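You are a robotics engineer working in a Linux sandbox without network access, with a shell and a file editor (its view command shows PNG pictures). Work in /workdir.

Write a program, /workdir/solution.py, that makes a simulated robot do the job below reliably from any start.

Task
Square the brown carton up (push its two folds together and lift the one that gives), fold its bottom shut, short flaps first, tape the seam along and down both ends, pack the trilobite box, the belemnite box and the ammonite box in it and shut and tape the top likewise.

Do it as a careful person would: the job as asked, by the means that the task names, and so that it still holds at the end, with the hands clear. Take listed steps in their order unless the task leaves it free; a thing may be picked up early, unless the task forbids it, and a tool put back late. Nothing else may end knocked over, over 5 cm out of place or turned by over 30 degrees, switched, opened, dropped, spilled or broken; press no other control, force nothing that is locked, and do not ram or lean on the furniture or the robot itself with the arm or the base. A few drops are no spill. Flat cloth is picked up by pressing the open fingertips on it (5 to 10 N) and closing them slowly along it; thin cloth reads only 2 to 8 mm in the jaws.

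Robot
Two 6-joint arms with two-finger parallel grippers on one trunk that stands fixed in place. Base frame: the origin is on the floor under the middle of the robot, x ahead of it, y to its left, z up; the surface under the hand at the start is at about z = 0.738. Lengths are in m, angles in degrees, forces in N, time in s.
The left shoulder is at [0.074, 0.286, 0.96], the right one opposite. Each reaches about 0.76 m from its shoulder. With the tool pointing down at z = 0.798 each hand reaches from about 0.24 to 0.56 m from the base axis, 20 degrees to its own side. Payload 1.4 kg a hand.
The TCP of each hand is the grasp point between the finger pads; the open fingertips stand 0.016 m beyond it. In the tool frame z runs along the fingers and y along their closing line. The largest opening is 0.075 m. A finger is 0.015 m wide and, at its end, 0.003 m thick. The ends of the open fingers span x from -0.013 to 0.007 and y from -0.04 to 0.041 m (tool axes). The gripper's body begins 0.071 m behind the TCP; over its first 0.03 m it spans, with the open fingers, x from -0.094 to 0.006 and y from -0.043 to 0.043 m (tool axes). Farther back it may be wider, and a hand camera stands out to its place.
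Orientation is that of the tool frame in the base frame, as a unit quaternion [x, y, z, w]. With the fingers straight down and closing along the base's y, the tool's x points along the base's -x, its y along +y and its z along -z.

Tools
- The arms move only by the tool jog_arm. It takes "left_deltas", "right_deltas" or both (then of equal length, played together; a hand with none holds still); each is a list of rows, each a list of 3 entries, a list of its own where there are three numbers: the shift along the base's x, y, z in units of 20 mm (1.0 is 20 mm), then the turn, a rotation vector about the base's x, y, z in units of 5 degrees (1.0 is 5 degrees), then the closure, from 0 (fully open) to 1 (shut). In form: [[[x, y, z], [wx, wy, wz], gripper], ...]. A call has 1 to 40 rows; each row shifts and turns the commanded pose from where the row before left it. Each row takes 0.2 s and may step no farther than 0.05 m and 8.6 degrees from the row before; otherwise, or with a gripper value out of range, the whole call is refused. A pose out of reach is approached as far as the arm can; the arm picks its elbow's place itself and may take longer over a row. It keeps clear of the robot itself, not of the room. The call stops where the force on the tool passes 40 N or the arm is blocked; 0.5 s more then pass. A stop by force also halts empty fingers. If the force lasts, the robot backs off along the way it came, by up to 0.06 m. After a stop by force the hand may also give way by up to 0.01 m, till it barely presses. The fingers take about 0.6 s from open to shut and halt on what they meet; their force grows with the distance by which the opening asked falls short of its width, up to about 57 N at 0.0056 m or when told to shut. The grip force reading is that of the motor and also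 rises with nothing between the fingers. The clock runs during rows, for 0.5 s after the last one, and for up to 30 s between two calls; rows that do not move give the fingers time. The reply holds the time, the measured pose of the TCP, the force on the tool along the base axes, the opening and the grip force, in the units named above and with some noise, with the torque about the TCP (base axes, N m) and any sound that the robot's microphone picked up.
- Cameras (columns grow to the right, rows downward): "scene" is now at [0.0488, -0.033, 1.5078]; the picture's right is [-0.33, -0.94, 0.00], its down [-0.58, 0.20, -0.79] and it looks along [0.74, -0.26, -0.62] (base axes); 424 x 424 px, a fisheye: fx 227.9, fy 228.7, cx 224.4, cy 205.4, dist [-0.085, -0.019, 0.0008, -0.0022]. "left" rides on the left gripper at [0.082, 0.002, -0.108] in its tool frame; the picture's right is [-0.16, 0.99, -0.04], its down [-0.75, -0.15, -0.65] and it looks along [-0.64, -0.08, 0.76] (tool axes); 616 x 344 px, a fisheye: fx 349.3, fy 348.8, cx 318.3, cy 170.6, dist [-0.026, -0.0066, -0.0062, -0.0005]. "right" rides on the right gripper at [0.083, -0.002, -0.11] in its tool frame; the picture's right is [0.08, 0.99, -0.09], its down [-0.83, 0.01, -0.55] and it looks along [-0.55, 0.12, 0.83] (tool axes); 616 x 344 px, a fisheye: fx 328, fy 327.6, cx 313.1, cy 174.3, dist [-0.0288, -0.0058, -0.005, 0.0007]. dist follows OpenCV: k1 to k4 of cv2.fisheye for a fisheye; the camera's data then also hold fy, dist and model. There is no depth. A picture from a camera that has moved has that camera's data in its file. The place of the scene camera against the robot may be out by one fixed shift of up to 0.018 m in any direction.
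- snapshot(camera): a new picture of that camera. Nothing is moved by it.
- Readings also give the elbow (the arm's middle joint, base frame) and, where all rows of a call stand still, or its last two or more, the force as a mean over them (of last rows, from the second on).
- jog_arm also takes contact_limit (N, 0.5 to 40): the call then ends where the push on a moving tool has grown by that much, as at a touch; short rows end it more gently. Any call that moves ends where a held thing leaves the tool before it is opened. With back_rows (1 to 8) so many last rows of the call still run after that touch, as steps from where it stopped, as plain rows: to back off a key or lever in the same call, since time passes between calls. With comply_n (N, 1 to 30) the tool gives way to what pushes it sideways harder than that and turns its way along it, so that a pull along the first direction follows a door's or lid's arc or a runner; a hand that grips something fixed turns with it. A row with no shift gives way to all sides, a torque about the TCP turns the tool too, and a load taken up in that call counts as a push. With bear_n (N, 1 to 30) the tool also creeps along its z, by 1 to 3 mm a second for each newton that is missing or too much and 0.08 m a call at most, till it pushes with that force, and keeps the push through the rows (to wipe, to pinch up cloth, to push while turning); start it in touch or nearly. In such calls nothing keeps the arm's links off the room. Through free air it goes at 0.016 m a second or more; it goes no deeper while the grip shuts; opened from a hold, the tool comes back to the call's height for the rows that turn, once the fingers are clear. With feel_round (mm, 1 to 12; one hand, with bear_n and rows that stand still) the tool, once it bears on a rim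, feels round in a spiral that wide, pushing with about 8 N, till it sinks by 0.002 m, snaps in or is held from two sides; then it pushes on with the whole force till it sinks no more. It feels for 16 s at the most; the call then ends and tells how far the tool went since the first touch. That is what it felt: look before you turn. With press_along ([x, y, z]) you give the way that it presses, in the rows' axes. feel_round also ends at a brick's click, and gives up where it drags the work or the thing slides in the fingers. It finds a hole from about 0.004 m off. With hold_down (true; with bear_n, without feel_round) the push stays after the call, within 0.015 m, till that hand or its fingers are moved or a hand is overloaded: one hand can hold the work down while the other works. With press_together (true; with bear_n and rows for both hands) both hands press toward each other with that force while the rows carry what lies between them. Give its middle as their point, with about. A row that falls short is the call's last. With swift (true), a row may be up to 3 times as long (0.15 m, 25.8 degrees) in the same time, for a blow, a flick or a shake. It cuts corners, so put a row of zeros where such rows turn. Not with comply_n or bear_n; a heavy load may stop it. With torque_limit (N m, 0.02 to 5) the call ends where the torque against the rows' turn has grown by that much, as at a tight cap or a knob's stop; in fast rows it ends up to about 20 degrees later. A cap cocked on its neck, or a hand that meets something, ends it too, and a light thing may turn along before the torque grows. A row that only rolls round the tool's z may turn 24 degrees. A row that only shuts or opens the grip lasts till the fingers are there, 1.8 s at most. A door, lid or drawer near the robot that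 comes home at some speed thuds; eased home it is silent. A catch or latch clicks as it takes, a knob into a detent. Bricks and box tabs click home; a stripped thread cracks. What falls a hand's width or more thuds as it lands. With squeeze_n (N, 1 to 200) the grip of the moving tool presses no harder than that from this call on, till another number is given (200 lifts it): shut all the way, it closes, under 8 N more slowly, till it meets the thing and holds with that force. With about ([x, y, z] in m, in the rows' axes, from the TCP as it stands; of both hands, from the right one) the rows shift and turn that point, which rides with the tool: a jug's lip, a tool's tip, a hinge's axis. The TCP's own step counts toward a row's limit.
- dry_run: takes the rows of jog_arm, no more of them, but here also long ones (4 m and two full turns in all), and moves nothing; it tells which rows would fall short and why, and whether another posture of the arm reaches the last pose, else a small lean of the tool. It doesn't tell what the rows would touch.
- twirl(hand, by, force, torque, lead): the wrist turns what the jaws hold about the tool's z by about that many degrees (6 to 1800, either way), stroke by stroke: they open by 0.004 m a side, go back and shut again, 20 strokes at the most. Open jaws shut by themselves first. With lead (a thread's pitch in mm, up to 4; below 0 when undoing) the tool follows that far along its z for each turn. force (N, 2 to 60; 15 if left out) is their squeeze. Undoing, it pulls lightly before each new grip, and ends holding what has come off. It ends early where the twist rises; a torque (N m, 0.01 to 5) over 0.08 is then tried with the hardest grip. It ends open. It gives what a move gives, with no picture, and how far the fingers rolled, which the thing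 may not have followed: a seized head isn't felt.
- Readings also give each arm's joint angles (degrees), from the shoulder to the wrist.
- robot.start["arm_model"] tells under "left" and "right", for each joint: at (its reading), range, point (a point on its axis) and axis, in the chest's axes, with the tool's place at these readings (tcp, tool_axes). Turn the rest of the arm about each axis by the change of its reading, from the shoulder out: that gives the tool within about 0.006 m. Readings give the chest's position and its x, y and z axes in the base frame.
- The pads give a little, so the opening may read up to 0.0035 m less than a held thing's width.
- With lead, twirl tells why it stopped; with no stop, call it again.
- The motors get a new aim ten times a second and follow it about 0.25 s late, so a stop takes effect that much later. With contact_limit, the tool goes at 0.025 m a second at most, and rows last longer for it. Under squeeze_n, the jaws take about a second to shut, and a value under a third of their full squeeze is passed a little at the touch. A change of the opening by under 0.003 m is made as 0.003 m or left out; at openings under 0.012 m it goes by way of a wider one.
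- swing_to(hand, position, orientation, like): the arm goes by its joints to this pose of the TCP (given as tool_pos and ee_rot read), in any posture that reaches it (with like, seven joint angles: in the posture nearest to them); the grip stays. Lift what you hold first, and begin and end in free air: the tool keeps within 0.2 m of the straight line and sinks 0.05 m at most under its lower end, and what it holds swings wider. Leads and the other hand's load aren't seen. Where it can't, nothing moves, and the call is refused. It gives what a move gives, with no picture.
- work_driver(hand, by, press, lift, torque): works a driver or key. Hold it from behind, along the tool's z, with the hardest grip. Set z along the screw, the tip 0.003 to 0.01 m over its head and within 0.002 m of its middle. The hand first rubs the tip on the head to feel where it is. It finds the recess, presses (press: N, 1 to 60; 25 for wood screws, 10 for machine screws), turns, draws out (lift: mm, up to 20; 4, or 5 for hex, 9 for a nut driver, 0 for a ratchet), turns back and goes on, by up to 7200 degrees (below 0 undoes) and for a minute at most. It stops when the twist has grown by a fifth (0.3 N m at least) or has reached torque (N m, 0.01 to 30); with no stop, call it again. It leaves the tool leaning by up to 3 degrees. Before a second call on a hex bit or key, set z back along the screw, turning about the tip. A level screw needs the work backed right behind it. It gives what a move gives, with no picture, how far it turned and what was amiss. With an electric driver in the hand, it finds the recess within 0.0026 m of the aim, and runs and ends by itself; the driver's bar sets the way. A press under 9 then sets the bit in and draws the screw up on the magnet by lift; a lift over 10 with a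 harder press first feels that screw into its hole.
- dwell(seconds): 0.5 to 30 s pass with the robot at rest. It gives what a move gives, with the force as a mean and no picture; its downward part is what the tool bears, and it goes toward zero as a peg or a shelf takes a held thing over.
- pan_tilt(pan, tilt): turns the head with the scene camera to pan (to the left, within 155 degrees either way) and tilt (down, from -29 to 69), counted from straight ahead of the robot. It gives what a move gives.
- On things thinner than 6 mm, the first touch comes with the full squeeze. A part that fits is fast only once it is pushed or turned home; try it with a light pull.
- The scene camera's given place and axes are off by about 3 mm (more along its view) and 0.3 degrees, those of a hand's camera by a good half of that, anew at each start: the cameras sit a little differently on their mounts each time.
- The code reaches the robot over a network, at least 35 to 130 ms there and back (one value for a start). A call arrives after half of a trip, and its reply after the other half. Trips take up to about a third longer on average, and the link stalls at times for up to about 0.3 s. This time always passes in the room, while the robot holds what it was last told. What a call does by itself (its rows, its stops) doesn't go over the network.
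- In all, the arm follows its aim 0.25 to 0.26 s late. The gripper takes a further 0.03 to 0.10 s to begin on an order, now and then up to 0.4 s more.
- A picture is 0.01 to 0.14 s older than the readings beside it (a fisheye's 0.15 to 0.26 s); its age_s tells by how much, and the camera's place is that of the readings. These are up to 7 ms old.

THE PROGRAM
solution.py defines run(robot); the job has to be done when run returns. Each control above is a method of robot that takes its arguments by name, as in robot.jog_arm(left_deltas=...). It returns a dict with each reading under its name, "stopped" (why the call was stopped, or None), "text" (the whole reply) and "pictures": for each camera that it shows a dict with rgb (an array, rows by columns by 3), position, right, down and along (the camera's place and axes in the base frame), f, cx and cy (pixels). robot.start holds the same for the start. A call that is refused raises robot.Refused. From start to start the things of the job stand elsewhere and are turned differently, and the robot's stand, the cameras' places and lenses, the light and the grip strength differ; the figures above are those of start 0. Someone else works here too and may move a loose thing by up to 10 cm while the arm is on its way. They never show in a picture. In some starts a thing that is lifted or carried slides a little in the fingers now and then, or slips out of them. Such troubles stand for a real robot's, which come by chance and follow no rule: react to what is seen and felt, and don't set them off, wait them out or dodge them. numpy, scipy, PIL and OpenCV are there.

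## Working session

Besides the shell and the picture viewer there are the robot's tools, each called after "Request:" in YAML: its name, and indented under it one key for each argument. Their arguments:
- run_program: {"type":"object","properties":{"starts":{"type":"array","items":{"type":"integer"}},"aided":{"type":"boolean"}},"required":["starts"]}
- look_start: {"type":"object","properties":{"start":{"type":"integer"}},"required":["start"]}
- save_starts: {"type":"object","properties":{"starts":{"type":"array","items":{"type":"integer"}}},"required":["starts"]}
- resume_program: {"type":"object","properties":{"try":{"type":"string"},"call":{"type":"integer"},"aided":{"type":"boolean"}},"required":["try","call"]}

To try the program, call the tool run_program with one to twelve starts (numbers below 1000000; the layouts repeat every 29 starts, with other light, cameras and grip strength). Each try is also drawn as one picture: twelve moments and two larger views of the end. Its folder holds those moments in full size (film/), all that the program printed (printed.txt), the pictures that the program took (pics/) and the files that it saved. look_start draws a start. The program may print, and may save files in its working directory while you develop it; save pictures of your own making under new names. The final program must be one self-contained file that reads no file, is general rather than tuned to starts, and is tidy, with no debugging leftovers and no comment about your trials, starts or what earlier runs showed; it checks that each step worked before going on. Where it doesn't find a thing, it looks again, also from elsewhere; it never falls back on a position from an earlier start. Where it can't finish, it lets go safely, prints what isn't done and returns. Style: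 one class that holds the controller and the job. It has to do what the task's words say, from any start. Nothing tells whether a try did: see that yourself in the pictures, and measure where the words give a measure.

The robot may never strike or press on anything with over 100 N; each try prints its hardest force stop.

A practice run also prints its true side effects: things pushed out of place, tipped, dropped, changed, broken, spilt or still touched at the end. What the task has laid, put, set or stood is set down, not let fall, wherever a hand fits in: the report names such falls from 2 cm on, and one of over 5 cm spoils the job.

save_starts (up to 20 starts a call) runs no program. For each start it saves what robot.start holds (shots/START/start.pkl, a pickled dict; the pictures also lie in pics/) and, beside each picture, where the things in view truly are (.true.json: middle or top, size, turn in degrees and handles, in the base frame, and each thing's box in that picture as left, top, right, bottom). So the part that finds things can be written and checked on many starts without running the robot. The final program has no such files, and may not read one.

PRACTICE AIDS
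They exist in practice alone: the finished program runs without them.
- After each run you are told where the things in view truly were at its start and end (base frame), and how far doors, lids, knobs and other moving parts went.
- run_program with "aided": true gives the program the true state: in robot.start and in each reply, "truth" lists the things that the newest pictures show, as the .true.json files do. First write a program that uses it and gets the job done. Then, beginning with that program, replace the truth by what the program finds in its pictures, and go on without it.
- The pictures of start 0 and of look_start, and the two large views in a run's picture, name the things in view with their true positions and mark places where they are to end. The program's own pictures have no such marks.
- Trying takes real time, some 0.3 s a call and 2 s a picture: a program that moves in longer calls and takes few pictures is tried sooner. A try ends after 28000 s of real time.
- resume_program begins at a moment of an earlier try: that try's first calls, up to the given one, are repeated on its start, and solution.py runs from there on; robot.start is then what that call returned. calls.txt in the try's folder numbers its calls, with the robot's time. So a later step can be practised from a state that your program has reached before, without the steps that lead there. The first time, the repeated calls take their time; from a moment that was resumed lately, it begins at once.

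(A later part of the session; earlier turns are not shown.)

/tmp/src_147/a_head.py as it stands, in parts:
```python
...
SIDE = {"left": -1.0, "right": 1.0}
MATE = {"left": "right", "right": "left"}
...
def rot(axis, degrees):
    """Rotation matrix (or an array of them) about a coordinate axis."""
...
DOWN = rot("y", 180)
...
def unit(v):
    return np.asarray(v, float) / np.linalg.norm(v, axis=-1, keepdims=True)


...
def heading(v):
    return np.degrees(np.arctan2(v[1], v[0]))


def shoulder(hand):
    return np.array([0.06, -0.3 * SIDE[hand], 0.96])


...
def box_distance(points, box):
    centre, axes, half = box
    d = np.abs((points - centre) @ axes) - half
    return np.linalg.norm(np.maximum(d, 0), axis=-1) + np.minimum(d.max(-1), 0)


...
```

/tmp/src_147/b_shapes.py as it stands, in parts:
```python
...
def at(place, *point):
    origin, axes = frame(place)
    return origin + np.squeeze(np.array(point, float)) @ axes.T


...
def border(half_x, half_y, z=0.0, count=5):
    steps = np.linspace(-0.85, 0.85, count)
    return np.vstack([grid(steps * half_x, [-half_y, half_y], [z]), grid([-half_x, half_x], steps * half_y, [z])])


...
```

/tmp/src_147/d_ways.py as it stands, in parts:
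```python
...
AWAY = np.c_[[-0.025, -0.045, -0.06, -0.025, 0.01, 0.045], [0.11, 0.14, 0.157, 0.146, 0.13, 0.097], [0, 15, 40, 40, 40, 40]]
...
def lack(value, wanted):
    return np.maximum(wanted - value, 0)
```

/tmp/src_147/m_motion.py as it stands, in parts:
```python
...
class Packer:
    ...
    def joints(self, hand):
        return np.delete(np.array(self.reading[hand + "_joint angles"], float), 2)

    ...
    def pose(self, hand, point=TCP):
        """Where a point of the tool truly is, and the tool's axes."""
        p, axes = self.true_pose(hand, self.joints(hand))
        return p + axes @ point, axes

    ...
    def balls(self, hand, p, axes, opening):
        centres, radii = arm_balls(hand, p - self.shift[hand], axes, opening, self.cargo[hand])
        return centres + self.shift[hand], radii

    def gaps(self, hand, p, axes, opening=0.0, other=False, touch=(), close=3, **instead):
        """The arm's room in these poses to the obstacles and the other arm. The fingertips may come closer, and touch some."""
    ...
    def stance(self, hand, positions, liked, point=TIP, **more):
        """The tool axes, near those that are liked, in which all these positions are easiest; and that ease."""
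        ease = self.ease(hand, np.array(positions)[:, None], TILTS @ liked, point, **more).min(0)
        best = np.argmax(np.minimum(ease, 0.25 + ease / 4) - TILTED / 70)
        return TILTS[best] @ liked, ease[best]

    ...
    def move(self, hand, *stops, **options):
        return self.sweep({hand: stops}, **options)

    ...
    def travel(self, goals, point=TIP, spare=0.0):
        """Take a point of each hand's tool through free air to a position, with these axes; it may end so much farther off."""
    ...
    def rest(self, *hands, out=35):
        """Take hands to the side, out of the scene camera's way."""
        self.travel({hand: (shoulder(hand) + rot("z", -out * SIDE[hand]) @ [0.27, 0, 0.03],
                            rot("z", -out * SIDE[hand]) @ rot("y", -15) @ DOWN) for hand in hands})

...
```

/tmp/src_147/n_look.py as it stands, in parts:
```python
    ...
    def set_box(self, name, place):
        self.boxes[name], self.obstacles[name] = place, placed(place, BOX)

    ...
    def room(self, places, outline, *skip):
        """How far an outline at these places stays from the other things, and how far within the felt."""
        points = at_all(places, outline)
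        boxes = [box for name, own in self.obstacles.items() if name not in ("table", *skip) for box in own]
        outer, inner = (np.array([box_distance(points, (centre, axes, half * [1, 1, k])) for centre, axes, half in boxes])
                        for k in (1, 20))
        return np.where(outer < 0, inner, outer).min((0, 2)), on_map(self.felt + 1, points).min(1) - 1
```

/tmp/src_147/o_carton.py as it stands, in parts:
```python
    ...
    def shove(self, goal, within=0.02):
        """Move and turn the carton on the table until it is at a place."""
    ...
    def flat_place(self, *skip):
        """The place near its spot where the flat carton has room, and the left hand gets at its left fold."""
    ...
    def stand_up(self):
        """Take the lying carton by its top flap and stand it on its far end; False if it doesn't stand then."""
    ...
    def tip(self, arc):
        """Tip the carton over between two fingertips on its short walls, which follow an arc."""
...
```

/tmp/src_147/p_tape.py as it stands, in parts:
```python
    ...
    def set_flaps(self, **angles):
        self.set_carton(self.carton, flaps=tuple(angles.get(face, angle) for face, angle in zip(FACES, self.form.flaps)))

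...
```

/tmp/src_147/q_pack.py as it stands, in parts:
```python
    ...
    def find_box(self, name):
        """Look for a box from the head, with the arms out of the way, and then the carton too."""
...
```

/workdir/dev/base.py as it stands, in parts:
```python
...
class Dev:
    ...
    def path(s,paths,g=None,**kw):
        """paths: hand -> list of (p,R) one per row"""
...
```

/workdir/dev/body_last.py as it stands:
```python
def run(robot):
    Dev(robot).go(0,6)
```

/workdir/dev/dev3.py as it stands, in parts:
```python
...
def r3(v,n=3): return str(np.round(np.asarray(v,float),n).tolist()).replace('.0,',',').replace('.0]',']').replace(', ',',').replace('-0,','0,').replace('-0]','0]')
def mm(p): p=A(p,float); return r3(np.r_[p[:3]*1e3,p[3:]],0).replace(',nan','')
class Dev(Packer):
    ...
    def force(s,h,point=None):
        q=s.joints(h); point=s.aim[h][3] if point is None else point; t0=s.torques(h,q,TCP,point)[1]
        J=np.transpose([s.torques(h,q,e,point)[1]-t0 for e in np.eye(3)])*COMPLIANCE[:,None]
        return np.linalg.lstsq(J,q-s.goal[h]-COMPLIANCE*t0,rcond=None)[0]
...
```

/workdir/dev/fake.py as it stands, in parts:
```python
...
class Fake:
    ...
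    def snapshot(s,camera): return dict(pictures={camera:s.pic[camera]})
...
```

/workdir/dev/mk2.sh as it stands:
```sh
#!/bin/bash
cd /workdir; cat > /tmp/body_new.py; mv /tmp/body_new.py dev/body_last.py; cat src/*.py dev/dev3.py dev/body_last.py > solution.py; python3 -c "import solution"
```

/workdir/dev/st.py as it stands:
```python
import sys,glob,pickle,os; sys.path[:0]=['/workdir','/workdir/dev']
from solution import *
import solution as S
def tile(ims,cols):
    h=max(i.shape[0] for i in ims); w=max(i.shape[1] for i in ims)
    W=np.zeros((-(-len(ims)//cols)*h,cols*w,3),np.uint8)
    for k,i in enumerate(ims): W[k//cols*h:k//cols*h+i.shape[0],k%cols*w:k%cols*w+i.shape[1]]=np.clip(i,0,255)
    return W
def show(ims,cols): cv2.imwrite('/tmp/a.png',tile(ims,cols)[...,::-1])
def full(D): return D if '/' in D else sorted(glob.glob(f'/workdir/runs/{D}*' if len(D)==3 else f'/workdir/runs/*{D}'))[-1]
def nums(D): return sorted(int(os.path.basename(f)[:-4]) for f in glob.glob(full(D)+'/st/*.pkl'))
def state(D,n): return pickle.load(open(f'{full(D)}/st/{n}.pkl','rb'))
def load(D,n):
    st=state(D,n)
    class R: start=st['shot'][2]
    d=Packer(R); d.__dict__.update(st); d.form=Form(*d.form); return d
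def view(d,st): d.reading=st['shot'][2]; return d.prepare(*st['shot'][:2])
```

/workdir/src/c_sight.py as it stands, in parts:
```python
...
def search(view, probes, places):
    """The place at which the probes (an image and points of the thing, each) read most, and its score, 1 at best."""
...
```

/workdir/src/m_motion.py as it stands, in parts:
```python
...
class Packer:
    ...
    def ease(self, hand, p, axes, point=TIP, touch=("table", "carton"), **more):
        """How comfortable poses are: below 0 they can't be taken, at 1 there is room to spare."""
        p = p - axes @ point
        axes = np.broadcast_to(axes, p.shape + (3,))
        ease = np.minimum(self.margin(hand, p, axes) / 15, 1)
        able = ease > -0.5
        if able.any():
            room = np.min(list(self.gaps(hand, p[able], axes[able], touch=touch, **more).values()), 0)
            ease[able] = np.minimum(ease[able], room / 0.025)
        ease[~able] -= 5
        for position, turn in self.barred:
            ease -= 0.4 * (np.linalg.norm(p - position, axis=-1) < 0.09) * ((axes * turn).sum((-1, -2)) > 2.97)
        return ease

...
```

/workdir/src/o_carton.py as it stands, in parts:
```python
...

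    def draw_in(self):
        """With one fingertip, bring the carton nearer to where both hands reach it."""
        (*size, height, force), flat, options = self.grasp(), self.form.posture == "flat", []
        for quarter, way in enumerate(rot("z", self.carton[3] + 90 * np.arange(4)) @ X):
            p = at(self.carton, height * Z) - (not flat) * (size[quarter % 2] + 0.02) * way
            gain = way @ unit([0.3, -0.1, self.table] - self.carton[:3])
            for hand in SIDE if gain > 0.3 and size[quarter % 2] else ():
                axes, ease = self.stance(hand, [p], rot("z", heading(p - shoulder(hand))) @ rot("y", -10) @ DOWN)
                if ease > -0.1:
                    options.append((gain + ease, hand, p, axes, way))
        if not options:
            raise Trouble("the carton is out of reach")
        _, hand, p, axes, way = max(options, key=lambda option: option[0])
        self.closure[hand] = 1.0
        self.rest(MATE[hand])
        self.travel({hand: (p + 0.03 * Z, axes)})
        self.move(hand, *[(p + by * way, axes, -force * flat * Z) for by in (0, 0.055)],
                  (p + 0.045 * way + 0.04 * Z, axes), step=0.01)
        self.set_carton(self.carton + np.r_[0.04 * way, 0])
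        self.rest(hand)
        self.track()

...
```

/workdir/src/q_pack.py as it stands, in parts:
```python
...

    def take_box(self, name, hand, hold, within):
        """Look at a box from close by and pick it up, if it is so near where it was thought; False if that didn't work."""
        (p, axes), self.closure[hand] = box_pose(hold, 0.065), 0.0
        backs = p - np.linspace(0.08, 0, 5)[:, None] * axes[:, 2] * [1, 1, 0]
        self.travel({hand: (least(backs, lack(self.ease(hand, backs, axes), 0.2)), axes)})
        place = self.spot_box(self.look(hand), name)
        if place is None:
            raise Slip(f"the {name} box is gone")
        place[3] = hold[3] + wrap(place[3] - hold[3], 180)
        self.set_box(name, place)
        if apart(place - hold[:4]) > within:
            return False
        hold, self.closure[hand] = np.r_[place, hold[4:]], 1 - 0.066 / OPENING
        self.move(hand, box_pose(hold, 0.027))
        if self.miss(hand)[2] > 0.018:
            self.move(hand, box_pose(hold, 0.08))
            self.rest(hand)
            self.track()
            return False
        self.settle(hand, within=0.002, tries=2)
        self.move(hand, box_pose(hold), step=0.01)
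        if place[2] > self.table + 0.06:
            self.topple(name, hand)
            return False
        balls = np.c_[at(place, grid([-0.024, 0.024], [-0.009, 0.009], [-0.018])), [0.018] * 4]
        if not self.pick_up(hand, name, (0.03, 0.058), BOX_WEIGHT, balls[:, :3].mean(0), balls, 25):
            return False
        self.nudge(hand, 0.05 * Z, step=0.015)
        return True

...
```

Request:
run_program:
  starts: [500142]
  aided: true

```text
start 500142: the program ran to its end; ended at 567 s after 302 calls; force stops 0; side effects: none; picture: runs/149_start500142/film.png
truly, at the start (base frame, m): brown carton middle [0.375, -0.118, 0.742], turned -67.0 degrees; trilobite box middle [0.467, 0.108, 0.769], turned 96.0 degrees; brown carton inside top [0.339, -0.133, 0.814], turned -67.0 degrees; belemnite box middle [0.4, 0.119, 0.769], turned 92.0 degrees; ammonite box middle [0.32, 0.118, 0.769], turned 94.0 degrees; brown carton left bottom flap middle [0.292, -0.12, 0.749], turned to 0.0 degrees (shut 90.0, open 0.0); brown carton left wall middle [0.364, -0.09, 0.749], turned to 2.0 degrees (shut 90.0, open 0.0); brown carton front bottom flap middle [0.3, -0.149, 0.742], turned to 0.0 degrees (shut 90.0, open 0.0); loan board middle [0.398, 0.111, 0.747], turned -87.0 degrees; brown carton left top flap middle [0.435, -0.06, 0.749], turned to 0.0 degrees (shut 90.0, open 0.0); brown carton front top flap middle [0.451, -0.087, 0.742], turned to 0.0 degrees (shut 90.0, open 0.0); brown carton back bottom flap middle [0.354, -0.278, 0.751], turned to 0.0 degrees (shut 90.0, open 0.0); brown carton back wall middle [0.429, -0.247, 0.751], turned to 178.0 degrees (shut 90.0, open 0.0); brown carton back top flap middle [0.504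, -0.216, 0.751], turned to 0.0 degrees (shut 90.0, open 0.0); red tape gun middle [0.401, -0.507, 0.77], turned 23.0 degrees
truly, at the end (base frame, m): brown carton middle [0.528, -0.185, 0.857], turned 102.0 degrees; trilobite box middle [0.467, 0.108, 0.769], turned 96.0 degrees; brown carton inside top [0.458, -0.2, 0.897], turned 102.0 degrees; belemnite box middle [0.4, 0.119, 0.769], turned 92.0 degrees; ammonite box middle [0.32, 0.118, 0.769], turned 94.0 degrees; brown carton left bottom flap middle [0.472, -0.261, 0.899], turned to 90.0 degrees (shut 90.0, open 0.0); brown carton left wall middle [0.477, -0.297, 0.857], turned to 87.5 degrees (shut 90.0, open 0.0); brown carton back wall middle [0.386, -0.208, 0.857], turned to 92.5 degrees (shut 90.0, open 0.0); brown carton back bottom flap middle [0.421, -0.201, 0.903], turned to 90.3 degrees (shut 90.0, open 0.0); red tape gun middle [0.418, -0.594, 0.77], turned 20.0 degrees; brown carton left top flap middle [0.477, -0.296, 0.78], turned to 1.2 degrees (shut 90.0, open 0.0); brown carton back top flap middle [0.386, -0.208, 0.776], turned to 0.4 degrees (shut 90.0, open 0.0); brown carton front bottom flap middle [0.493, -0.192, 0.903], turned to 90.3 degrees (shut 90.0, open 0.0); brown carton right wall middle [0.436, -0.097, 0.857], turned to 87.5 degrees (shut 90.0, open 0.0); brown carton front top flap middle [0.528, -0.185, 0.776], turned to 0.5 degrees (shut 90.0, open 0.0); loan board middle [0.398, 0.111, 0.747], turned -87.0 degrees
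truly, parts that move: brown carton left bottom flap turns from 90 (shut) to 0 (open) degrees: 0 at the start, 0 to 114.6 on the way, 90 at the end; brown carton left wall turns from 90 (shut) to 0 (open) degrees: 2 at the start, 2 to 135 on the way, 87.5 at the end; brown carton front bottom flap turns from 90 (shut) to 0 (open) degrees: 0 at the start, -1.5 to 90.4 on the way, 90.3 at the end; brown carton left top flap turns from 90 (shut) to 0 (open) degrees: 0 at the start, 0 to 1.3 on the way, 1.2 at the end; brown carton front top flap turns from 90 (shut) to 0 (open) degrees: 0 at the start, -3.9 to 1.8 on the way, 0.5 at the end; brown carton back bottom flap turns from 90 (shut) to 0 (open) degrees: 0 at the start, -7.5 to 90.4 on the way, 90.3 at the end; brown carton back wall turns from 90 (shut) to 0 (open) degrees: 178 at the start, 45 to 178 on the way, 92.5 at the end; brown carton back top flap turns from 90 (shut) to 0 (open) degrees: 0 at the start, 0 to 6.5 on the way, 0.4 at the end
```

```bash
cd /workdir && awk '/^== 6/,/lay_strip/' runs/149_start500142/log.txt | cut -c1-230 | head -36; sed -n 176,186p runs/148_start500142/calls.txt | tr '\n' ';'
```

```text
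== 6 taping the bottom from the other end call 185
186 t352 travel<flank l [452,-135,975] e[-1,1,0] w0 q[41,37,67,31,62,-21] | r [491,-365,980] e[-2,2,-1] w0 q[-11,29,64,82,73,-110] 
187 t358 travel<flank l [442,-56,862] e[2,4,-3] w0 q[26,49,77,26,32,-9] | r [471,-318,863] e[-4,1,-2] w0 q[-26,38,103,31,34,40] 
  # 188 scene 
  seen [460,-190] -174 moved 3  q0.97 err[8,1]-2
189 t360 hug<shove l [448,-84,830] e[-1,4,3] F[0,-5,-1] w0 q[28,56,73,20,33,-5] | r [468,-294,825] e[-2,-1,-2] F[-1,4,0] w0 q[-23,41,111,16,34,47]  C=[452,-186,857,7,90] btf=1
190 t365 hug<shove l [345,-124,865] e[0,-1,5] w0 q[52,26,128,-35,91,48] | r [561,-271,858] e[0,-1,-2] w0 q[-15,75,33,79,35,21]  C=[426,-221,857,60,90]
  # 191 scene 
  seen [431,-220] -121 moved 32  q0.98 err[6,1]-1
192 t370 travel<flank l [483,-129,863] e[1,4,-2] w0 q[29,63,59,18,38,51] | r [373,-303,862] e[-7,4,-3] w0 q[-28,9,137,14,45,26] 
  # 193 scene 
  seen [433,-221] -120 moved 2  q0.97 err[7,0]-0
194 t372 hug<shove l [471,-155,830] e[2,2,3] F[-2,-4,-1] w0 q[32,67,59,10,40,54] | r [391,-284,826] e[-4,0,-1] F[4,5,-1] w0 q[-23,17,140,-3,47,32]  C=[430,-220,857,58,90]
195 t377 hug<shove l [358,-163,867] e[3,-3,7] w0 q[55,34,123,-38,99,97] | r [536,-252,859] e[2,0,-1] w0 q[-9,68,36,81,44,-14]  C=[443,-190,857,154,90]
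  # 196 scene 
  seen [452,-189] -28 moved 18  q0.97 err[9,1]-2
197 t381 travel<flank l [514,-72,862] e[0,3,-3] w0 q[24,52,82,-3,47,62] | r [383,-300,865] e[-6,3,0] w0 q[-26,21,119,36,42,4] 
  # 198 scene 
  seen [450,-187] -27 moved 3  q0.97 err[7,3]-1
199 t383 hug<shove l [498,-91,827] e[1,4,0] F[-2,-5,0] w0 q[27,55,86,-12,49,64] | r [400,-279,828] e[-3,0,1] F[2,4,0] w0 q[-21,26,123,20,42,11]  C=[446,-186,857,155,90]
200 t387 hug<shove l [431,-73,867] e[3,-2,7] w0 q[42,31,129,-41,95,94] | r [473,-327,860] e[0,1,0] w0 q[-21,53,67,72,43,-19]  C=[456,-200,857,-169,90]
  # 201 scene 
  seen [465,-198] 7 moved 15  q0.97 err[9,2]-4
202 t390 travel<rest r [280,-452,995] e[-1,3,5] w0 q[-35,-9,105,66,92,-1] 
203 t395 travel<hold_flaps l [458,-135,929] e[-3,8,-7] w44 q[41,40,71,25,64,-20] 
  # 204 scene 
  seen [463,-198] 10 moved 5  q0.97 err[7,1]-1
205 t397 hold_flaps<tape_end l [458,-137,909] e[2,7,2] F[1,-2,-5] w44 q[41,40,76,18,64,-20] 
206 t399 hold_flaps<tape_end l [459,-136,897] e[3,8,-8] F[-1,0,-19] w44 q[41,42,76,17,65,-20] 
  note hold [0.008,0.007,-0.002]
207 t404 travel<check_gun r [401,-600,851] e[-3,2,0] w67 q[-55,34,94,44,69,105] 
  # 209 right 
  note hub [0.418,-0.594,0.739,21.019] 0.9722659
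210 t406 travel<take_gun r [381,-624,820] e[-3,2,0] w67 q[-60,40,92,42,68,100] 
211 t407 take_gun<tape_end r [376,-624,767] e[-4,3,1] w67 q[-60,48,94,31,68,100] 
212 t408 settle<pick_up r [380,-625,767] e[0,2,1] w67 q[-59,49,94,31,68,100]  gun=[418,-592,770,22,0]
176 346.8 s snapshot;177 349.3 s jog_arm;178 353.1 s jog_arm;179 353.1 s snapshot;180 358.3 s jog_arm;181 358.3 s snapshot;182 360.8 s jog_arm;183 365.9 s jog_arm;184 366.0 s snapshot;185 371.5 s jog_arm;186 371.5 s snapshot;
```

```bash
cd /workdir && dev/mk2.sh <<'E'
def run(robot):
    d=Dev(robot,'149_start500142',191)
    r=robot.snapshot(camera='scene'); r2=robot.snapshot(camera='left')
    for t in r.get('truth') or []:
        if ' box' in t['name']: print(t['name'],t['centre'],t.get('yaw'),t.get('size'))
    p,axes=d.pose('left'); c,rad=d.balls('left',p,axes,0)
    print(d.joints('left'),mm(p),r3(axes,2),'cam',mm(c[-7]),mm(c[-8]),'knuckle',mm(c[-6]),'wrist',mm(c[-5]))
    print({k:round(float(v),3) for k,v in d.gaps('left',p,axes).items()}, {k:mm(v) for k,v in d.boxes.items()})
E
```

```text
(no output)
```

Request:
resume_program:
  try: "148_start500142"
  call: 182
  aided: true

```text
start 500142: the program ran to its end; ended at 361 s after 2 calls; force stops 0; side effects: loan is still touched; loan back is still touched; picture: runs/150_start500142/film.png
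truly, at the start (base frame, m): brown carton middle [0.375, -0.118, 0.742], turned -67.0 degrees; trilobite box middle [0.467, 0.108, 0.769], turned 96.0 degrees; brown carton inside top [0.339, -0.133, 0.814], turned -67.0 degrees; belemnite box middle [0.4, 0.119, 0.769], turned 92.0 degrees; ammonite box middle [0.32, 0.118, 0.769], turned 94.0 degrees; brown carton left bottom flap middle [0.292, -0.12, 0.749], turned to 0.0 degrees (shut 90.0, open 0.0); brown carton left wall middle [0.364, -0.09, 0.749], turned to 2.0 degrees (shut 90.0, open 0.0); brown carton front bottom flap middle [0.3, -0.149, 0.742], turned to 0.0 degrees (shut 90.0, open 0.0); loan board middle [0.398, 0.111, 0.747], turned -87.0 degrees; brown carton left top flap middle [0.435, -0.06, 0.749], turned to 0.0 degrees (shut 90.0, open 0.0); brown carton front top flap middle [0.451, -0.087, 0.742], turned to 0.0 degrees (shut 90.0, open 0.0); brown carton back bottom flap middle [0.354, -0.278, 0.751], turned to 0.0 degrees (shut 90.0, open 0.0); brown carton back wall middle [0.429, -0.247, 0.751], turned to 178.0 degrees (shut 90.0, open 0.0); brown carton back top flap middle [0.504, -0.216, 0.751], turned to 0.0 degrees (shut 90.0, open 0.0); red tape gun middle [0.401, -0.507, 0.77], turned 23.0 degrees
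truly, at the end (base frame, m): brown carton middle [0.427, -0.216, 0.857], turned -41.0 degrees; trilobite box middle [0.467, 0.108, 0.769], turned 96.0 degrees; brown carton inside top [0.474, -0.162, 0.897], turned -41.0 degrees; belemnite box middle [0.4, 0.119, 0.769], turned 92.0 degrees; ammonite box middle [0.32, 0.118, 0.769], turned 94.0 degrees; brown carton back wall middle [0.524, -0.111, 0.857], turned to 92.1 degrees (shut 90.0, open 0.0); brown carton back top flap middle [0.524, -0.112, 0.776], turned to 1.4 degrees (shut 90.0, open 0.0); brown carton front top flap middle [0.426, -0.216, 0.776], turned to -0.1 degrees (shut 90.0, open 0.0); brown carton front bottom flap middle [0.45, -0.189, 0.903], turned to 90.3 degrees (shut 90.0, open 0.0); brown carton back bottom flap middle [0.501, -0.138, 0.903], turned to 90.3 degrees (shut 90.0, open 0.0); brown carton left bottom flap middle [0.425, -0.121, 0.899], turned to 90.0 degrees (shut 90.0, open 0.0); brown carton left wall middle [0.399, -0.097, 0.857], turned to 87.9 degrees (shut 90.0, open 0.0); brown carton left top flap middle [0.399, -0.097, 0.78], turned to 1.3 degrees (shut 90.0, open 0.0); loan board middle [0.398, 0.111, 0.747], turned -87.0 degrees; carton leaflet middle [0.726, -0.266, 0.873], turned -73.0 degrees; red tape gun middle [0.475, -0.554, 0.77], turned 30.0 degrees
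truly, parts that move: brown carton left bottom flap turns from 90 (shut) to 0 (open) degrees: 0 at the start, 0 to 110.8 on the way, 90 at the end; brown carton left wall turns from 90 (shut) to 0 (open) degrees: 2 at the start, 2 to 135 on the way, 87.9 at the end; brown carton front bottom flap turns from 90 (shut) to 0 (open) degrees: 0 at the start, -0.5 to 90.4 on the way, 90.3 at the end; brown carton left top flap turns from 90 (shut) to 0 (open) degrees: 0 at the start, 0 to 1.8 on the way, 1.3 at the end; brown carton front top flap turns from 90 (shut) to 0 (open) degrees: 0 at the start, -2.3 to 2.1 on the way, -0.1 at the end; brown carton back bottom flap turns from 90 (shut) to 0 (open) degrees: 0 at the start, -5.9 to 90.3 on the way, 90.3 at the end; brown carton back wall turns from 90 (shut) to 0 (open) degrees: 178 at the start, 45 to 178 on the way, 92.1 at the end; brown carton back top flap turns from 90 (shut) to 0 (open) degrees: 0 at the start, 0 to 4.7 on the way, 1.4 at the end
trilobite box [0.467, 0.108, 0.769] 96.0 [0.082, 0.051, 0.039]
belemnite box [0.4, 0.119, 0.769] 92.0 [0.082, 0.051, 0.039]
ammonite box [0.32, 0.118, 0.769] 94.0 [0.082, 0.051, 0.039]
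[ 28.4  75.6  33.   42.2  32.5 -50.7] [526,-94,820] [[0.03,0.99,-0.14],[0.48,-0.14,-0.87],[-0.88,-0.04,-0.48]] cam [553,51,801] [537,53,802] knuckle [593,5,969] wrist [514,47,1002]
{'stand': 0.158, 'carton': 0.053, 'trilobite': 0.024, 'belemnite': 0.09, 'ammonite': 0.167, 'table': 0.044, 'board': 0.032, 'leaflet': 0.054, 'clutter': 0.59, 'gun': 0.467} {'trilobite': '[476,110,783,-84]', 'belemnite': '[408,121,783,-87]', 'ammonite': '[328,120,783,-86]'}
```

```bash
cd /workdir && grep -n "def tape_end" -A32 src/p_tape.py | cut -c1-160; grep -n "self.ease(\|self.gaps(\|self.stance(" src/*.py | cut -c1-150; ls -d runs/1[34]*/st | cut -c6-8 | sort | uniq -c | tr '\n' ' '; nproc
```

```text
528:    def tape_end(self, rest):
529-        """Lay a strip until it is seen to lie there, and let go of the flaps. Without that strip they rest at this angle."""
530-        ripped = 0
531-        for _ in range(8):
532-            if not self.aim["left"][2].any():
533-                self.set_flaps(near=rest, far=rest)
534-                self.shove(self.spot)
535-                self.rest("right")
536-                self.hold_flaps()
537-            held = self.carton
538-            with suppress(Slip):
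539-                if "gun" in self.obstacles and self.face == 1 and apart(self.gun - self.parking) < 0.06 and self.take_gun(TAPING):
540-                    ripped += self.lay_strip()
541-                    if ripped == 3 or self.is_taped():
542-                        return self.release_flaps()
543-                    continue
544-            self.carry_gun(self.parking)
545-            if apart(self.carton - held) > 0.02 or np.linalg.norm(self.miss("left")) > 0.02:
546-                self.release_flaps()
547-        raise Trouble("the tape doesn't stick")
548-
549-    def tape_first_end(self):
550-        """Tape one end and half of the seam. The other end then counts as the right one, so that it is turned there."""
551-        self.tape_end(50)
552-        self.set_carton(self.carton - [0, 0, 0, 180])
src/m_motion.py:111:            room = np.min(list(self.gaps(hand, p[able], axes[able], touch=touch, **more).values()), 0)
src/m_motion.py:120:        ease = self.ease(hand, np.array(positions)[:, None], TILTS @ liked, point, **more).min(0)
src/m_motion.py:156:            room = np.array([*self.gaps(hand, path, turns, opening, other, close=1.4).values(),
src/n_look.py:198:        ease = self.ease(hand, poses[able] - 0.03 * Z, stances[able], TCP, (), opening=OPENING, other=self.aim[MATE[hand]])
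src/o_carton.py:75:                    eases[hand][i:, alive] = np.minimum(eases[hand][i, alive], self.ease(
src/o_carton.py:90:        return self.gaps("right", *right, other=left)["arm"] < 0.055
src/o_carton.py:99:                axes, ease = self.stance(hand, [p], rot("z", heading(p - shoulder(hand))) @ rot("y", -10) @ DOWN)
src/o_carton.py:121:            ease = np.minimum.accumulate([self.ease(hand, p + np.array([[0 * Z], [0.04 * Z]]), axes, TCP, opening=0.04,
src/o_carton.py:193:        ease = np.max([self.ease("left", tips, squeeze_axes(-1, places[:, 3:], pitch, lean), carton=[]).min(1)
src/o_carton.py:215:        axes = {hand: self.stance(hand, at(place, grid([0], -side * (half + np.array([0.002, 0.011])), [0.006])),
src/o_carton.py:297:                ease = np.min([self.ease(hand, poses[0][0] - back * frame(first)[1][:, 0],
src/o_carton.py:300:                              + [self.ease(hand, *pose, TCP, carton=[]) for pose in poses[1:]], 0)
src/o_carton.py:355:            ease = np.min([self.ease(hand, self.contact(hand, place, half, 0.002)[0], turn @ own,
src/p_tape.py:17:        ease = np.min([self.ease("right", p, axes, CORNER, carton=self.obstacles["carton"][2:4])
src/p_tape.py:86:        ease = np.min([self.ease("left", *self.long_pose(face, angle, leans, depth), carton=self.obstacles["carton"][2:2 + far],
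src/p_tape.py:118:            axes = self.stance("right", [press, press + 0.08 * Z], frame(self.carton)[1] @ squeeze_axes(1, 0, -20, 28, 20),
src/p_tape.py:142:            axes = self.stance("left", [seam(0, 0.004), seam(aside, above)],
src/p_tape.py:225:        return np.min([self.ease("right", *self.gun_pose(places, grips, above), TCP, ("table", "clutter"), opening=0.05, gun=[])
src/p_tape.py:391:        ease = np.min([self.ease("right", *pose, TCP, gun=[]) for roll in (0, 180) for pose in self.hoist(places, roll)], 0)
src/q_pack.py:6:        ease = np.min([self.ease(hand, *box_pose(holds, above),
src/q_pack.py:83:        self.travel({hand: (least(backs, lack(self.ease(hand, backs, axes), 0.2)), axes)})
src/q_pack.py:151:            self.travel({"right": (p, self.stance("right", [p], squeeze_axes(1, self.carton[3] + 90, pitch, 0))[0])})
     12 130       1 131       1 132      12 133       1 134       1 135       1 136       1 137      12 138       1 139       1 140       1 141       1 142      12 143      12 144      12 145       1 146       1 149 2
```

```bash
cd /workdir && cat dev/fake.py | cut -c1-220 | head -50; cat dev/py; sed -n 200,235p src/o_carton.py; sed -n 285,385p src/o_carton.py
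```

```text
#!/usr/bin/env python3
"""fake.py start|runNNN : plays solution.py on a perfect kinematic robot, prints warnings"""
import sys,os,json,pickle,glob,numpy as np; sys.path[:0]=['/workdir','/workdir/dev']; os.makedirs('/tmp/fake',exist_ok=True); os.chdir('/tmp/fake')
import solution as S
from data import shot
from scipy.spatial.transform import Rotation as Rot
class Fake:
    Refused=ValueError
    def __init__(s,st,T):
        s.r=dict(st,truth=list(T.values()),stopped=None); s.pic=s.r.pop('pictures'); s.r.pop('arm_model',0); s.start=dict(s.r)
        s.c={h:(np.array(s.r[h+'_tool_pos']),S.from_quaternion(s.r[h+'_ee_rot'])) for h in S.SIDE}
    def jog_arm(s,**a):
        s.r['t']+=.65+.2*max(len(a.get(h+'_deltas',[])) for h in S.SIDE)
        for h in S.SIDE:
            for d,w,g in a.get(h+'_deltas',[]):
                p,R=s.c[h]; s.c[h]=p,R=p+np.array(d)*.02,S.turn_by(np.array(w)*5)@R
            if h+'_deltas' in a: s.r.update({h+'_tool_pos':p,h+'_ee_rot':Rot.from_matrix(R).as_quat(),h+'_joint angles':np.insert(S.inverse(h,p,R),2,0),h+'_grip_width':.075*(1-g)})
        return dict(s.r)
    def snapshot(s,camera): return dict(pictures={camera:s.pic[camera]})
    def __getattr__(s,k): return lambda **a: dict(s.r)
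if __name__=='__main__':
    S.Packer.miss=lambda *a,**k:np.zeros(3)
    S.run(Fake(*shot(int(sys.argv[1])))); print(open('log.txt').read())
#!/bin/bash
cd /workdir; PYTHONPATH=$PYTHONPATH:/workdir/dev OMP_NUM_THREADS=1 OPENBLAS_NUM_THREADS=1 python3 "$@"
        for height in (0.0092, 0.0085, 0.01, 0.0075, 0.011, 0.006, 0.0125):
            if self.form.posture != "flat":
                self.set_carton(np.r_[at(self.carton, 0, -SHORT / 2, 0), self.carton[3]], posture="flat")
                self.track()
            goal = self.flat_place() if goal is None else goal
            self.shove(goal, 0.018)
            if self.prise(height):
                self.overbend()
                if abs(self.form.skew) < 45:
                    return
        raise Trouble("the carton doesn't open")

    def prise(self, height):
        """Open the flat carton half way, with a fingertip at this height on its right fold; False if it stays flat."""
        place, half = self.carton, (LONG + SHORT) / 2
        axes = {hand: self.stance(hand, at(place, grid([0], -side * (half + np.array([0.002, 0.011])), [0.006])),
                                  squeeze_axes(side, place[3], 0, 31 - 4 * side), touch=("table", "carton", "board"))[0]
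                for hand, side in SIDE.items()}
        if apart(self.flank(half, place, axes, 0.011)) > 0.006:
            return False
        self.feel_table()
        trims = {"left": -0.006, "right": height - 0.0005}
        for _ in range(4):
            self.hug(half, (place, axes, 0.009, 0), trims=trims, step=0.004)
            self.settle("right", within=0.001, tries=2)
            self.hug(half, (place, axes, 0, 3), trims=trims, step=0.004)
            left, right = (self.pose(hand, TIP)[0][2] - self.table for hand in SIDE)
            shut = self.span()
            held = abs(shut - 2 * half) < 0.01 and left < 0.008 and right < height + 0.0035
            self.note(shut, left, right)
            if not held or abs(right - height) < 0.0016:
                break
            trims["right"] -= 0.6 * np.clip(right - height, -0.005, 0.005)
        if held:
            trims = {"left": -0.004, "right": trims["right"] - 0.008}
            self.set_carton(np.r_[at(place, 0, SHORT / 2, 0), place[3]], posture="lying", skew=-88)
        arms = folds(90 + self.form.skew)[2:].mean(0) + [0.013 - self.form.rim - FLAP, 0, CARD / 2] + ways[:, 1:2] * Y
        first, options = np.r_[at(place, self.form.rim - WALL / 2, 0, 0), place[3]], []
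        *lower, upper = placed(place, carton_shape(self.form))
        for turn in (0, -15, 15, -30, 30):
            goal, poses = self.spot + [0, 0, 0, turn], []
            last = np.r_[at(goal, -SHORT / 2 - CARD, 0, 0), goal[3]]
            for angle, rise in ((0, 0.005), (28, 0.005), (45, 0.02), (60, 0.02),
                                (75, 0.02), (87, 0.016), (87, -0.007), (87, 0.045)):
                edge, axes = frame(first + (last - first) * min(angle / 75, 1))
                poses.append((edge + arms @ (axes @ rot("y", angle)).T + rise * Z,
                              axes @ rot("y", np.maximum(angle, ways[:, 3])) @ holds))
            for hand in SIDE:
                ease = np.min([self.ease(hand, poses[0][0] - back * frame(first)[1][:, 0],
                                         poses[0][1], TCP, opening=opening, carton=sides)
                               for back, opening, sides in ((0, 0.04, lower), (0.045, 0.04, lower), (0, 0.09, [upper]))]
                              + [self.ease(hand, *pose, TCP, carton=[]) for pose in poses[1:]], 0)
                score = np.minimum(ease, 0.4 + ease / 5) - np.abs(ways) @ [1 / 500, 1.5, 0, 1 / 300] / 2 - abs(turn) / 200
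                options.append((score.max(), hand, [(p[score.argmax()], axes[score.argmax()]) for p, axes in poses], goal))
        return max(options, key=lambda option: option[0])

    def lying_place(self, turn):
        """The place with this heading, near its spot, where the lying carton has room."""
        places = self.places(0.01, [turn], self.spot, 0.12)
        things, felt = self.room(places, self.outline(), "carton")
        return least(places, np.linalg.norm((places - self.spot)[:, :2] * [2, 1], axis=1)
                     + 8 * lack(things, 0.02) + 4 * lack(felt, -0.04))

    def stand_up(self):
        """Take the lying carton by its top flap and stand it on its far end; False if it doesn't stand then."""
        ease, hand, poses, goal = self.plan_stand(self.carton)
        if ease < 0.05:
            self.shove(max(map(self.lying_place, (-30, -15, 20, 35)), key=lambda place: self.plan_stand(place)[0]))
            _, hand, poses, goal = self.plan_stand(self.carton)
        before, flap, (p, axes) = self.carton, self.obstacles["carton"][3][0], poses[0]
        self.rest(MATE[hand])
        self.closure[hand] = 0.45
        self.travel({hand: (p - 0.045 * frame(before)[1][:, 0], axes)}, TCP)
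        if self.track() > 0.02:
            self.nudge(hand, -0.03 * axes[:, 2])
            self.rest(hand)
            self.track()
            return False
        self.move(hand, (p + self.obstacles["carton"][3][0] - flap, axes), point=TCP, step=0.012)
        self.jaws(hand, 0, squeeze_n=12)
        self.move(hand, poses[1], point=TCP, step=0.012, turn=3)
        held = 0.0015 < self.width(hand) and self.move(hand, *poses[2:-1], point=TCP, step=0.009, turn=3, squeeze_n=30)
        self.jaws(hand, 0.03)
        self.nudge(hand, 0.052 * Z if held else -0.03 * frame(before)[1][:, 0], step=0.015)
        self.set_carton(goal, posture="standing", flaps=(0, 0, 0, 0))
        self.rest(hand)
        view = self.look()
        self.track(view)
        if self.is_open(view):
            return True
        self.set_carton(before, posture="lying")
        self.track(view)
        return False

    def upend(self):
        if self.form.posture == "lying" and not any(self.stand_up() for _ in range(7)):
            raise Trouble("the carton can't be stood up")

    def tip(self, arc):
        """Tip the carton over between two fingertips on its short walls, which follow an arc."""
        self.shove(self.spot, 0.03)
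        half, options = LONG / 2 + CARD, grid(range(-70, -9, 15), range(-20, 41, 15), (30, 40, 52), (-30, 0, 30))
        places, holds = np.array([np.r_[at(self.carton, x, 0, z), self.carton[3]] for x, z, _ in arc]), {}
        turns = rot("z", self.carton[3]) @ rot("y", arc[:, 2])
        for hand, side in SIDE.items():
            own = rot("y", options[:, 0]) @ squeeze_axes(side, side * options[:, 1], 0, *options[:, 2:].T)
            ease = np.min([self.ease(hand, self.contact(hand, place, half, 0.002)[0], turn @ own,
                                     carton=placed(place, [(TCP, np.eye(3), np.array([0.13, half, 0.11]))]))
                           for place, turn in zip(places, turns)], 0)
            holds[hand] = least(own, np.abs(options - [-55, 20, 40, 0]).sum(1) / 400 - np.minimum(ease, 0.7))
            self.note(hand, ease.max())
        stances = [{hand: turn @ holds[hand] for hand in SIDE} for turn in turns]
        error = self.flank(half, places[0], stances[0])
        if apart(error) < 0.03:
            stops = list(zip(places + error, stances))
            self.hug(half, (*stops[0], 0.015, 0), (*stops[0], 0, 0), (*stops[0], 0, 9), step=0.01)
            self.hug(half, *[(*stop, 0, 9) for stop in stops[1:3]], step=0.009, turn=4)
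            self.peek()
            self.hug(half, *[(*stop, 0, 9) for stop in stops[3:]], (*stops[-1], 0, 0), (*stops[-1], 0.025, 0), step=0.009)
            self.set_carton(np.r_[at(self.carton, arc[-1, 0], 0, 0), self.carton[3]], posture="lying", rim=UPRIGHT)

    def set_upright(self):
        """Look how the carton with the taped bottom stands or lies, and turn it until it stands open."""
        for _ in range(8):
            self.rest(*SIDE)
            view = self.look()
            self.track(view, posture="standing", rim=UPRIGHT, flaps=(0, 0, 0, 0))
            if self.is_open(view):
                return
            self.track(view, rim=UPENDED, flaps=(90, 90, 90, 90))
            if self.is_taped():
                self.tip(AWAY)
                continue
            self.track(view, posture="lying", rim=UPRIGHT)
            if self.shows_bottom(view):
                self.tip(TOWARD)
            elif self.stand_up():
```

```bash
cd /workdir && cat > dev/t_margin.py <<'E'
from st import *
import re,sys
M=float(sys.argv[1])
class Stop(Exception): pass
class Dry(Packer):
    def gaps(s,*a,**k):
        g=super().gaps(*a,**k)
        if sys._getframe(1).f_code.co_name=='ease':
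            g={n:v-M*(n in s.boxes and n not in k['touch']) for n,v in g.items()}
        return g
    def play(s,paths,**o):
        for h,p in paths.items():
            P,R=np.array([a[0] for a in p]),np.array([a[1] for a in p])
            c,r=s.balls(h,P,R,(1-s.closure[h])*.075)
            for n in s.boxes:
                d=box_distance(c,s.obstacles[n][0])-r
                s.lo=min(s.lo,d[:,22:].min()); s.fi=min(s.fi,d[:,:22].min())
            s.aim[h]=p[-1]
        return True
    def track(s,*a,**k): return 0
    def miss(s,*a): return np.zeros(3)
    def width(s,h): return max(.003,(1-s.closure[h])*.075)
    def look(s,*a): raise Stop
    def plan_shove(s,g):
        r=super().plan_shove(g); s.e.append(round(float(r[0]),2)); return r
    def plan_stand(s,g):
        r=super().plan_stand(g); s.e.append(round(float(r[0]),2)); return r
runs=[d for r in ('138','143','144') for d in sorted(glob.glob(f'runs/{r}_*'))][:31]
for D in runs:
    log=open(D+'/log.txt').read(); out=[]
    for step,f in ((2,lambda d:d.shove(d.flat_place(),.018)),(3,lambda d:d.stand_up()),(6,lambda d:(d.set_flaps(near=90,far=90),d.shove(d.spot))),(7,lambda d:d.tip(AWAY))):
        m=re.search(rf'== {step} .* call (\d+)',log)
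        if not m: continue
        d=load(D,int(m.group(1))); d.__class__=Dry; d.lo=d.fi=.099; d.e=[]
        try: f(d)
        except Stop: pass
        except Trouble as e: d.e.append(-9)
        out.append('%3d %3d n%d e%5.2f'%(d.lo*1e3,d.fi*1e3,len(d.e),min(d.e+[1])))
    print(int(D[-6:])%29,'\t',' |'.join(out),flush=True)
E
(timeout 570 dev/py dev/t_margin.py 0 > /tmp/m0.txt 2>&1 &  timeout 570 dev/py dev/t_margin.py 0.015 > /tmp/m1.txt 2>&1; wait); paste /tmp/m0.txt <(cut -f2 /tmp/m1.txt) | cut -c1-200
```

```text
25 	  36  39 n1 e 1.00 | 73  99 n1 e 0.39 | 28  65 n3 e 0.69 | 69  80 n0 e 1.00	  36  39 n1 e 1.00 | 73  99 n1 e 0.39 | 44  50 n3 e 0.69 | 69  80 n0 e 1.00
26 	  19  14 n1 e 1.00 | 73  99 n1 e 0.46 | 28  69 n3 e 0.69 | 74  75 n0 e 1.00	  46  39 n1 e 1.00 | 73  99 n1 e 0.46 | 64  69 n3 e 0.69 | 74  75 n0 e 1.00
27 	  99  77 n1 e 1.00 | 78  99 n1 e 0.46 | 13  99 n3 e 0.86 | 99  99 n0 e 1.00	  99  77 n1 e 1.00 | 78  99 n1 e 0.46 | 42  99 n3 e 0.86 | 99  99 n0 e 1.00
28 	  97  70 n1 e 1.00 | 99  99 n1 e 0.39 | 89  99 n3 e 0.68 | 99  99 n0 e 1.00	  97  70 n1 e 1.00 | 99  99 n1 e 0.39 | 89  99 n3 e 0.68 | 99  99 n0 e 1.00
0 	  19  10 n1 e 1.00 | 99  99 n1 e 0.20 | 18  23 n4 e 0.21 | 78  53 n0 e 1.00	  30  31 n1 e 1.00 | 99  99 n1 e 0.20 | 44  48 n6 e 0.27 | 78  53 n0 e 1.00
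1 	  20  14 n1 e 1.00 | 99  99 n1 e 0.40 | 45  99 n3 e 0.41 | 41  99 n1 e 1.00	  34  39 n1 e 1.00 | 99  99 n1 e 0.40 | 45  99 n3 e 0.41 | 41  99 n1 e 1.00
2 	  34  45 n1 e 1.00 | 87  99 n1 e 0.46 | 53  99 n3 e 0.77 | 99  99 n0 e 1.00	  34  45 n1 e 1.00 | 87  99 n1 e 0.46 | 53  99 n3 e 0.77 | 99  99 n0 e 1.00
3 	  15  39 n1 e 1.00 | 75  99 n1 e 0.38 | 10  73 n3 e 0.14 | 74  68 n0 e 1.00	  39  64 n1 e 1.00 | 75  99 n1 e 0.38 | 18  29 n4 e 0.21 | 74  68 n0 e 1.00
4 	  53  43 n1 e 1.00 | 89  99 n1 e 0.33 | 18  32 n5 e 0.27 | 74  67 n0 e 1.00	  53  43 n1 e 1.00 | 89  99 n1 e 0.33 | 24  46 n5 e 0.27 | 74  67 n0 e 1.00
5 	  37  52 n1 e 1.00 | 73  91 n1 e 0.23 | 28  58 n3 e 0.53 | 35  68 n0 e 1.00	  37  52 n1 e 0.95 | 73  91 n1 e 0.23 | 28  67 n3 e 0.53 | 35  68 n0 e 1.00
6 	  19  14 n1 e 0.86 | 75  99 n1 e 0.36 | 28  43 n3 e-0.06 | 60  62 n0 e 1.00	  25  35 n1 e 0.95 | 75  99 n1 e 0.36 | 28  43 n3 e-0.06 | 60  62 n0 e 1.00
7 	  50  73 n1 e 1.00 | 73  99 n1 e 0.45 | 28  71 n3 e 0.49 | 42  77 n0 e 1.00	  50  73 n1 e 1.00 | 73  99 n1 e 0.45 | 44  55 n3 e 0.49 | 42  77 n0 e 1.00
8 	  74  56 n1 e 1.00 | 74  99 n1 e 0.39 | 28  98 n3 e 0.38 | 73  98 n0 e 1.00	  74  56 n1 e 1.00 | 74  99 n1 e 0.39 | 28  99 n3 e 0.38 | 73  98 n0 e 1.00
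9 	  19  13 n1 e 1.00 | 77  99 n1 e 0.46 | 38  62 n3 e 0.68 | 74  72 n0 e 1.00	  55  46 n1 e 1.00 | 77  99 n1 e 0.46 | 38  62 n3 e 0.68 | 74  72 n0 e 1.00
10 	  25  33 n1 e 1.00 | 76  99 n1 e 0.41 | 31  80 n3 e 0.49 | 74  82 n0 e 1.00	  27  33 n1 e 1.00 | 76  99 n1 e 0.41 | 31  80 n3 e 0.49 | 74  82 n0 e 1.00
11 	  35  54 n1 e 1.00 | 80  99 n1 e 0.43 | 13  99 n3 e 0.67 | 49  99 n0 e 1.00	  35  54 n1 e 1.00 | 80  99 n1 e 0.43 | 29  99 n3 e 0.67 | 49  99 n0 e 1.00
12 	  18  36 n1 e 0.66 | 99  99 n1 e 0.29 | 28  48 n4 e 0.27 | 74  58 n0 e 1.00	  18  36 n1 e 0.47 | 99  99 n1 e 0.29 | 28  47 n4 e 0.27 | 74  58 n0 e 1.00
13 	  73  63 n1 e 1.00 | 98  99 n1 e 0.48 | 68  98 n3 e 0.70 | 91  99 n0 e 1.00	  73  63 n1 e 1.00 | 98  99 n1 e 0.48 | 68  98 n3 e 0.70 | 91  99 n0 e 1.00
14 	  69  95 n1 e 1.00 | 76  99 n1 e 0.46 | 16  98 n3 e 0.36 | 99  99 n0 e 1.00	  69  95 n1 e 1.00 | 76  99 n1 e 0.46 | 37  99 n3 e 0.36 | 99  99 n0 e 1.00
15 	  33  39 n1 e 0.91 | 99  99 n1 e 0.29 | 17  55 n5 e 0.27 | 74  65 n0 e 1.00	  33  39 n1 e 0.91 | 99  99 n1 e 0.29 | 29  48 n5 e 0.27 | 74  65 n0 e 1.00
16 	  19  20 n1 e 1.00 |  8  29 n7 e-0.71 | 10  87 n3 e 0.33 | 67  74 n0 e 1.00	  21  22 n1 e 1.00 | 28  43 n7 e-0.71 | 28  81 n3 e 0.21 | 67  74 n0 e 1.00
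17 	  20  24 n1 e 1.00 | 73  81 n1 e 0.39 | 28  60 n3 e 0.37 | 35  68 n0 e 1.00	  46  45 n1 e 1.00 | 73  81 n1 e 0.39 | 28  68 n3 e 0.37 | 35  68 n0 e 1.00
18 	  13  30 n2 e 0.66 | 99  99 n1 e 0.44 | 79  99 n3 e 0.49 | 67  99 n1 e 1.00	  40  28 n2 e 1.00 | 99  99 n1 e 0.44 | 79  99 n3 e 0.49 | 67  99 n1 e 1.00
19 	  34  54 n1 e 1.00 | 73  79 n1 e 0.32 | 30  76 n3 e 0.38 | 35  99 n0 e 1.00	  34  54 n1 e 1.00 | 73  79 n1 e 0.32 | 30  76 n3 e 0.38 | 35  99 n0 e 1.00
20 	  29  46 n1 e 1.00 | 83  99 n1 e 0.48 | 40  81 n3 e 0.68 | 92  99 n0 e 1.00	  29  46 n1 e 1.00 | 83  99 n1 e 0.48 | 40  81 n3 e 0.68 | 92  99 n0 e 1.00
21 	  63  60 n1 e 1.00 | 99  99 n1 e 0.43 | 62  58 n3 e 0.70 | 83  80 n0 e 1.00	  63  60 n1 e 1.00 | 99  99 n1 e 0.43 | 62  58 n3 e 0.70 | 83  80 n0 e 1.00
22 	  49  48 n1 e 1.00 | 99  99 n1 e 0.31 | 13  58 n3 e 0.16 | 95  83 n0 e 1.00	  68  48 n1 e 1.00 | 99  99 n1 e 0.31 | 13  58 n3 e 0.10 | 95  83 n0 e 1.00
23 	  30  50 n1 e 1.00 | 83  99 n1 e 0.46 | 40  99 n3 e 0.47 | 83  99 n0 e 1.00	  30  50 n1 e 1.00 | 83  99 n1 e 0.46 | 40  99 n3 e 0.47 | 83  99 n0 e 1.00
24 	  28  45 n1 e 1.00 | 80  99 n1 e 0.43 | 29  99 n3 e 0.36 | 37  99 n0 e 1.00	  28  45 n1 e 1.00 | 80  99 n1 e 0.43 | 29  99 n3 e 0.36 | 37  99 n0 e 1.00
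25 	  37  39 n1 e 1.00 | 73  99 n1 e 0.43 | 28  63 n3 e 0.38 | 54  86 n0 e 1.00	  37  39 n1 e 1.00 | 73  99 n1 e 0.43 | 28  61 n3 e 0.38 | 54  86 n0 e 1.00
26 	  19  13 n1 e 1.00 | 73  99 n1 e 0.46 | 28  66 n3 e 0.70 | 64  74 n0 e 1.00	  44  37 n1 e 1.00 | 73  99 n1 e 0.46 | 42  66 n3 e 0.70 | 64  74 n0 e 1.00
```

```bash
cd /workdir && python3 - <<'E'
import sys; sys.path.insert(0,'dev'); from ed import *
sub('m','''        """How comfortable poses are: below 0 they can't be taken, at 1 there is room to spare."""''',
'''        """How comfortable poses are: below 0 they can't be taken, at 1 there is room to spare. The light boxes get more room."""''')
sub('m','''            room = np.min(list(self.gaps(hand, p[able], axes[able], touch=touch, **more).values()), 0)
''','''            room = np.min([gap - 0.015 * (name in self.boxes and name not in touch)
                           for name, gap in self.gaps(hand, p[able], axes[able], touch=touch, **more).items()], 0)
''')
sub('o','''    def draw_in(self):''','''    def stroke(self, hand, p, axes, way, force):
        """Draw one hand's shut fingertips along a way, pressing down with this force."""
        self.closure[hand] = 1.0
        self.rest(MATE[hand])
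        self.travel({hand: (p + 0.03 * Z, axes)})
        self.move(hand, (p, axes, -force * Z), (p + way, axes, -force * Z), (p + 0.82 * way + 0.04 * Z, axes), step=0.01)

    def draw_in(self):''')
sub('o','''        self.closure[hand] = 1.0
        self.rest(MATE[hand])
        self.travel({hand: (p + 0.03 * Z, axes)})
        self.move(hand, *[(p + by * way, axes, -force * flat * Z) for by in (0, 0.055)],
                  (p + 0.045 * way + 0.04 * Z, axes), step=0.01)
''','''        self.stroke(hand, p, axes, 0.055 * way, force * flat)
''')
sub('q','''    def take_box(self''','''    def part(self, name):
        """Where another box leaves no room for a finger beside this one, draw the one with more room aside by its lid."""
        self.find_box(name)
        gap, other = min([(box_distance(at(self.boxes[name], border(0.03, 0.025, -0.02)), self.obstacles[other][0]).min(), other)
                          for other in self.boxes if other != name], default=(np.inf, None))
        if gap > 0.015:
            return
        outline, (middle, turn, half), options = border(0.04, 0.025, -0.02), self.obstacles["board"][0], []
        for (moved, left), hand in product(((name, other), (other, name)), SIDE):
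            way = (0.03 - gap) * unit((self.boxes[moved] - self.boxes[left])[:3] * [1, 1, 0])
            p, end = self.boxes[moved][:3] - way / 3, self.boxes[moved] + np.r_[way, 0]
            things, rim = self.room(end[None], outline, moved, "board")[0][0], half - np.abs((at(end, outline) - middle) @ turn)
            axes, ease = self.stance(hand, [p, p + way], rot("z", heading(p - shoulder(hand))) @ DOWN, touch=self.boxes)
            cost = lack(things, 0.02) + 3 * lack(rim[:, :2].min(), 0.006) + lack(ease, 0.3) / 10
            options.append((cost, moved, end, (hand, p, axes, way)))
        _, moved, end, stroke = min(options, key=lambda option: option[0])
        self.stroke(*stroke, 4)
        self.set_box(moved, end)

    def take_box(self''')
sub('q','''balls, 25):
            return False''','''balls, 25):
            self.part(name)
            return False''')
E
grep -n "snapshot" runs/148_start500142/calls.txt | sed -n 56,62p; ls runs/148_start500142/pics/*.png | sed -n '4,200p' | sed -n 56,62p; ls runs/149_start500142/st | sort -n | tail -1
```

```text
259:259 525.0 s snapshot
261:261 526.1 s snapshot
265:265 536.4 s snapshot
269:269 543.7 s snapshot
278:278 555.3 s snapshot
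287:287 567.8 s snapshot
297:297 580.5 s snapshot
runs/148_start500142/pics/288_scene.png
runs/148_start500142/pics/290_scene.png
runs/148_start500142/pics/294_left.png
runs/148_start500142/pics/298_left.png
runs/148_start500142/pics/308_left.png
runs/148_start500142/pics/317_left.png
runs/148_start500142/pics/327_left.png
294.pkl
```

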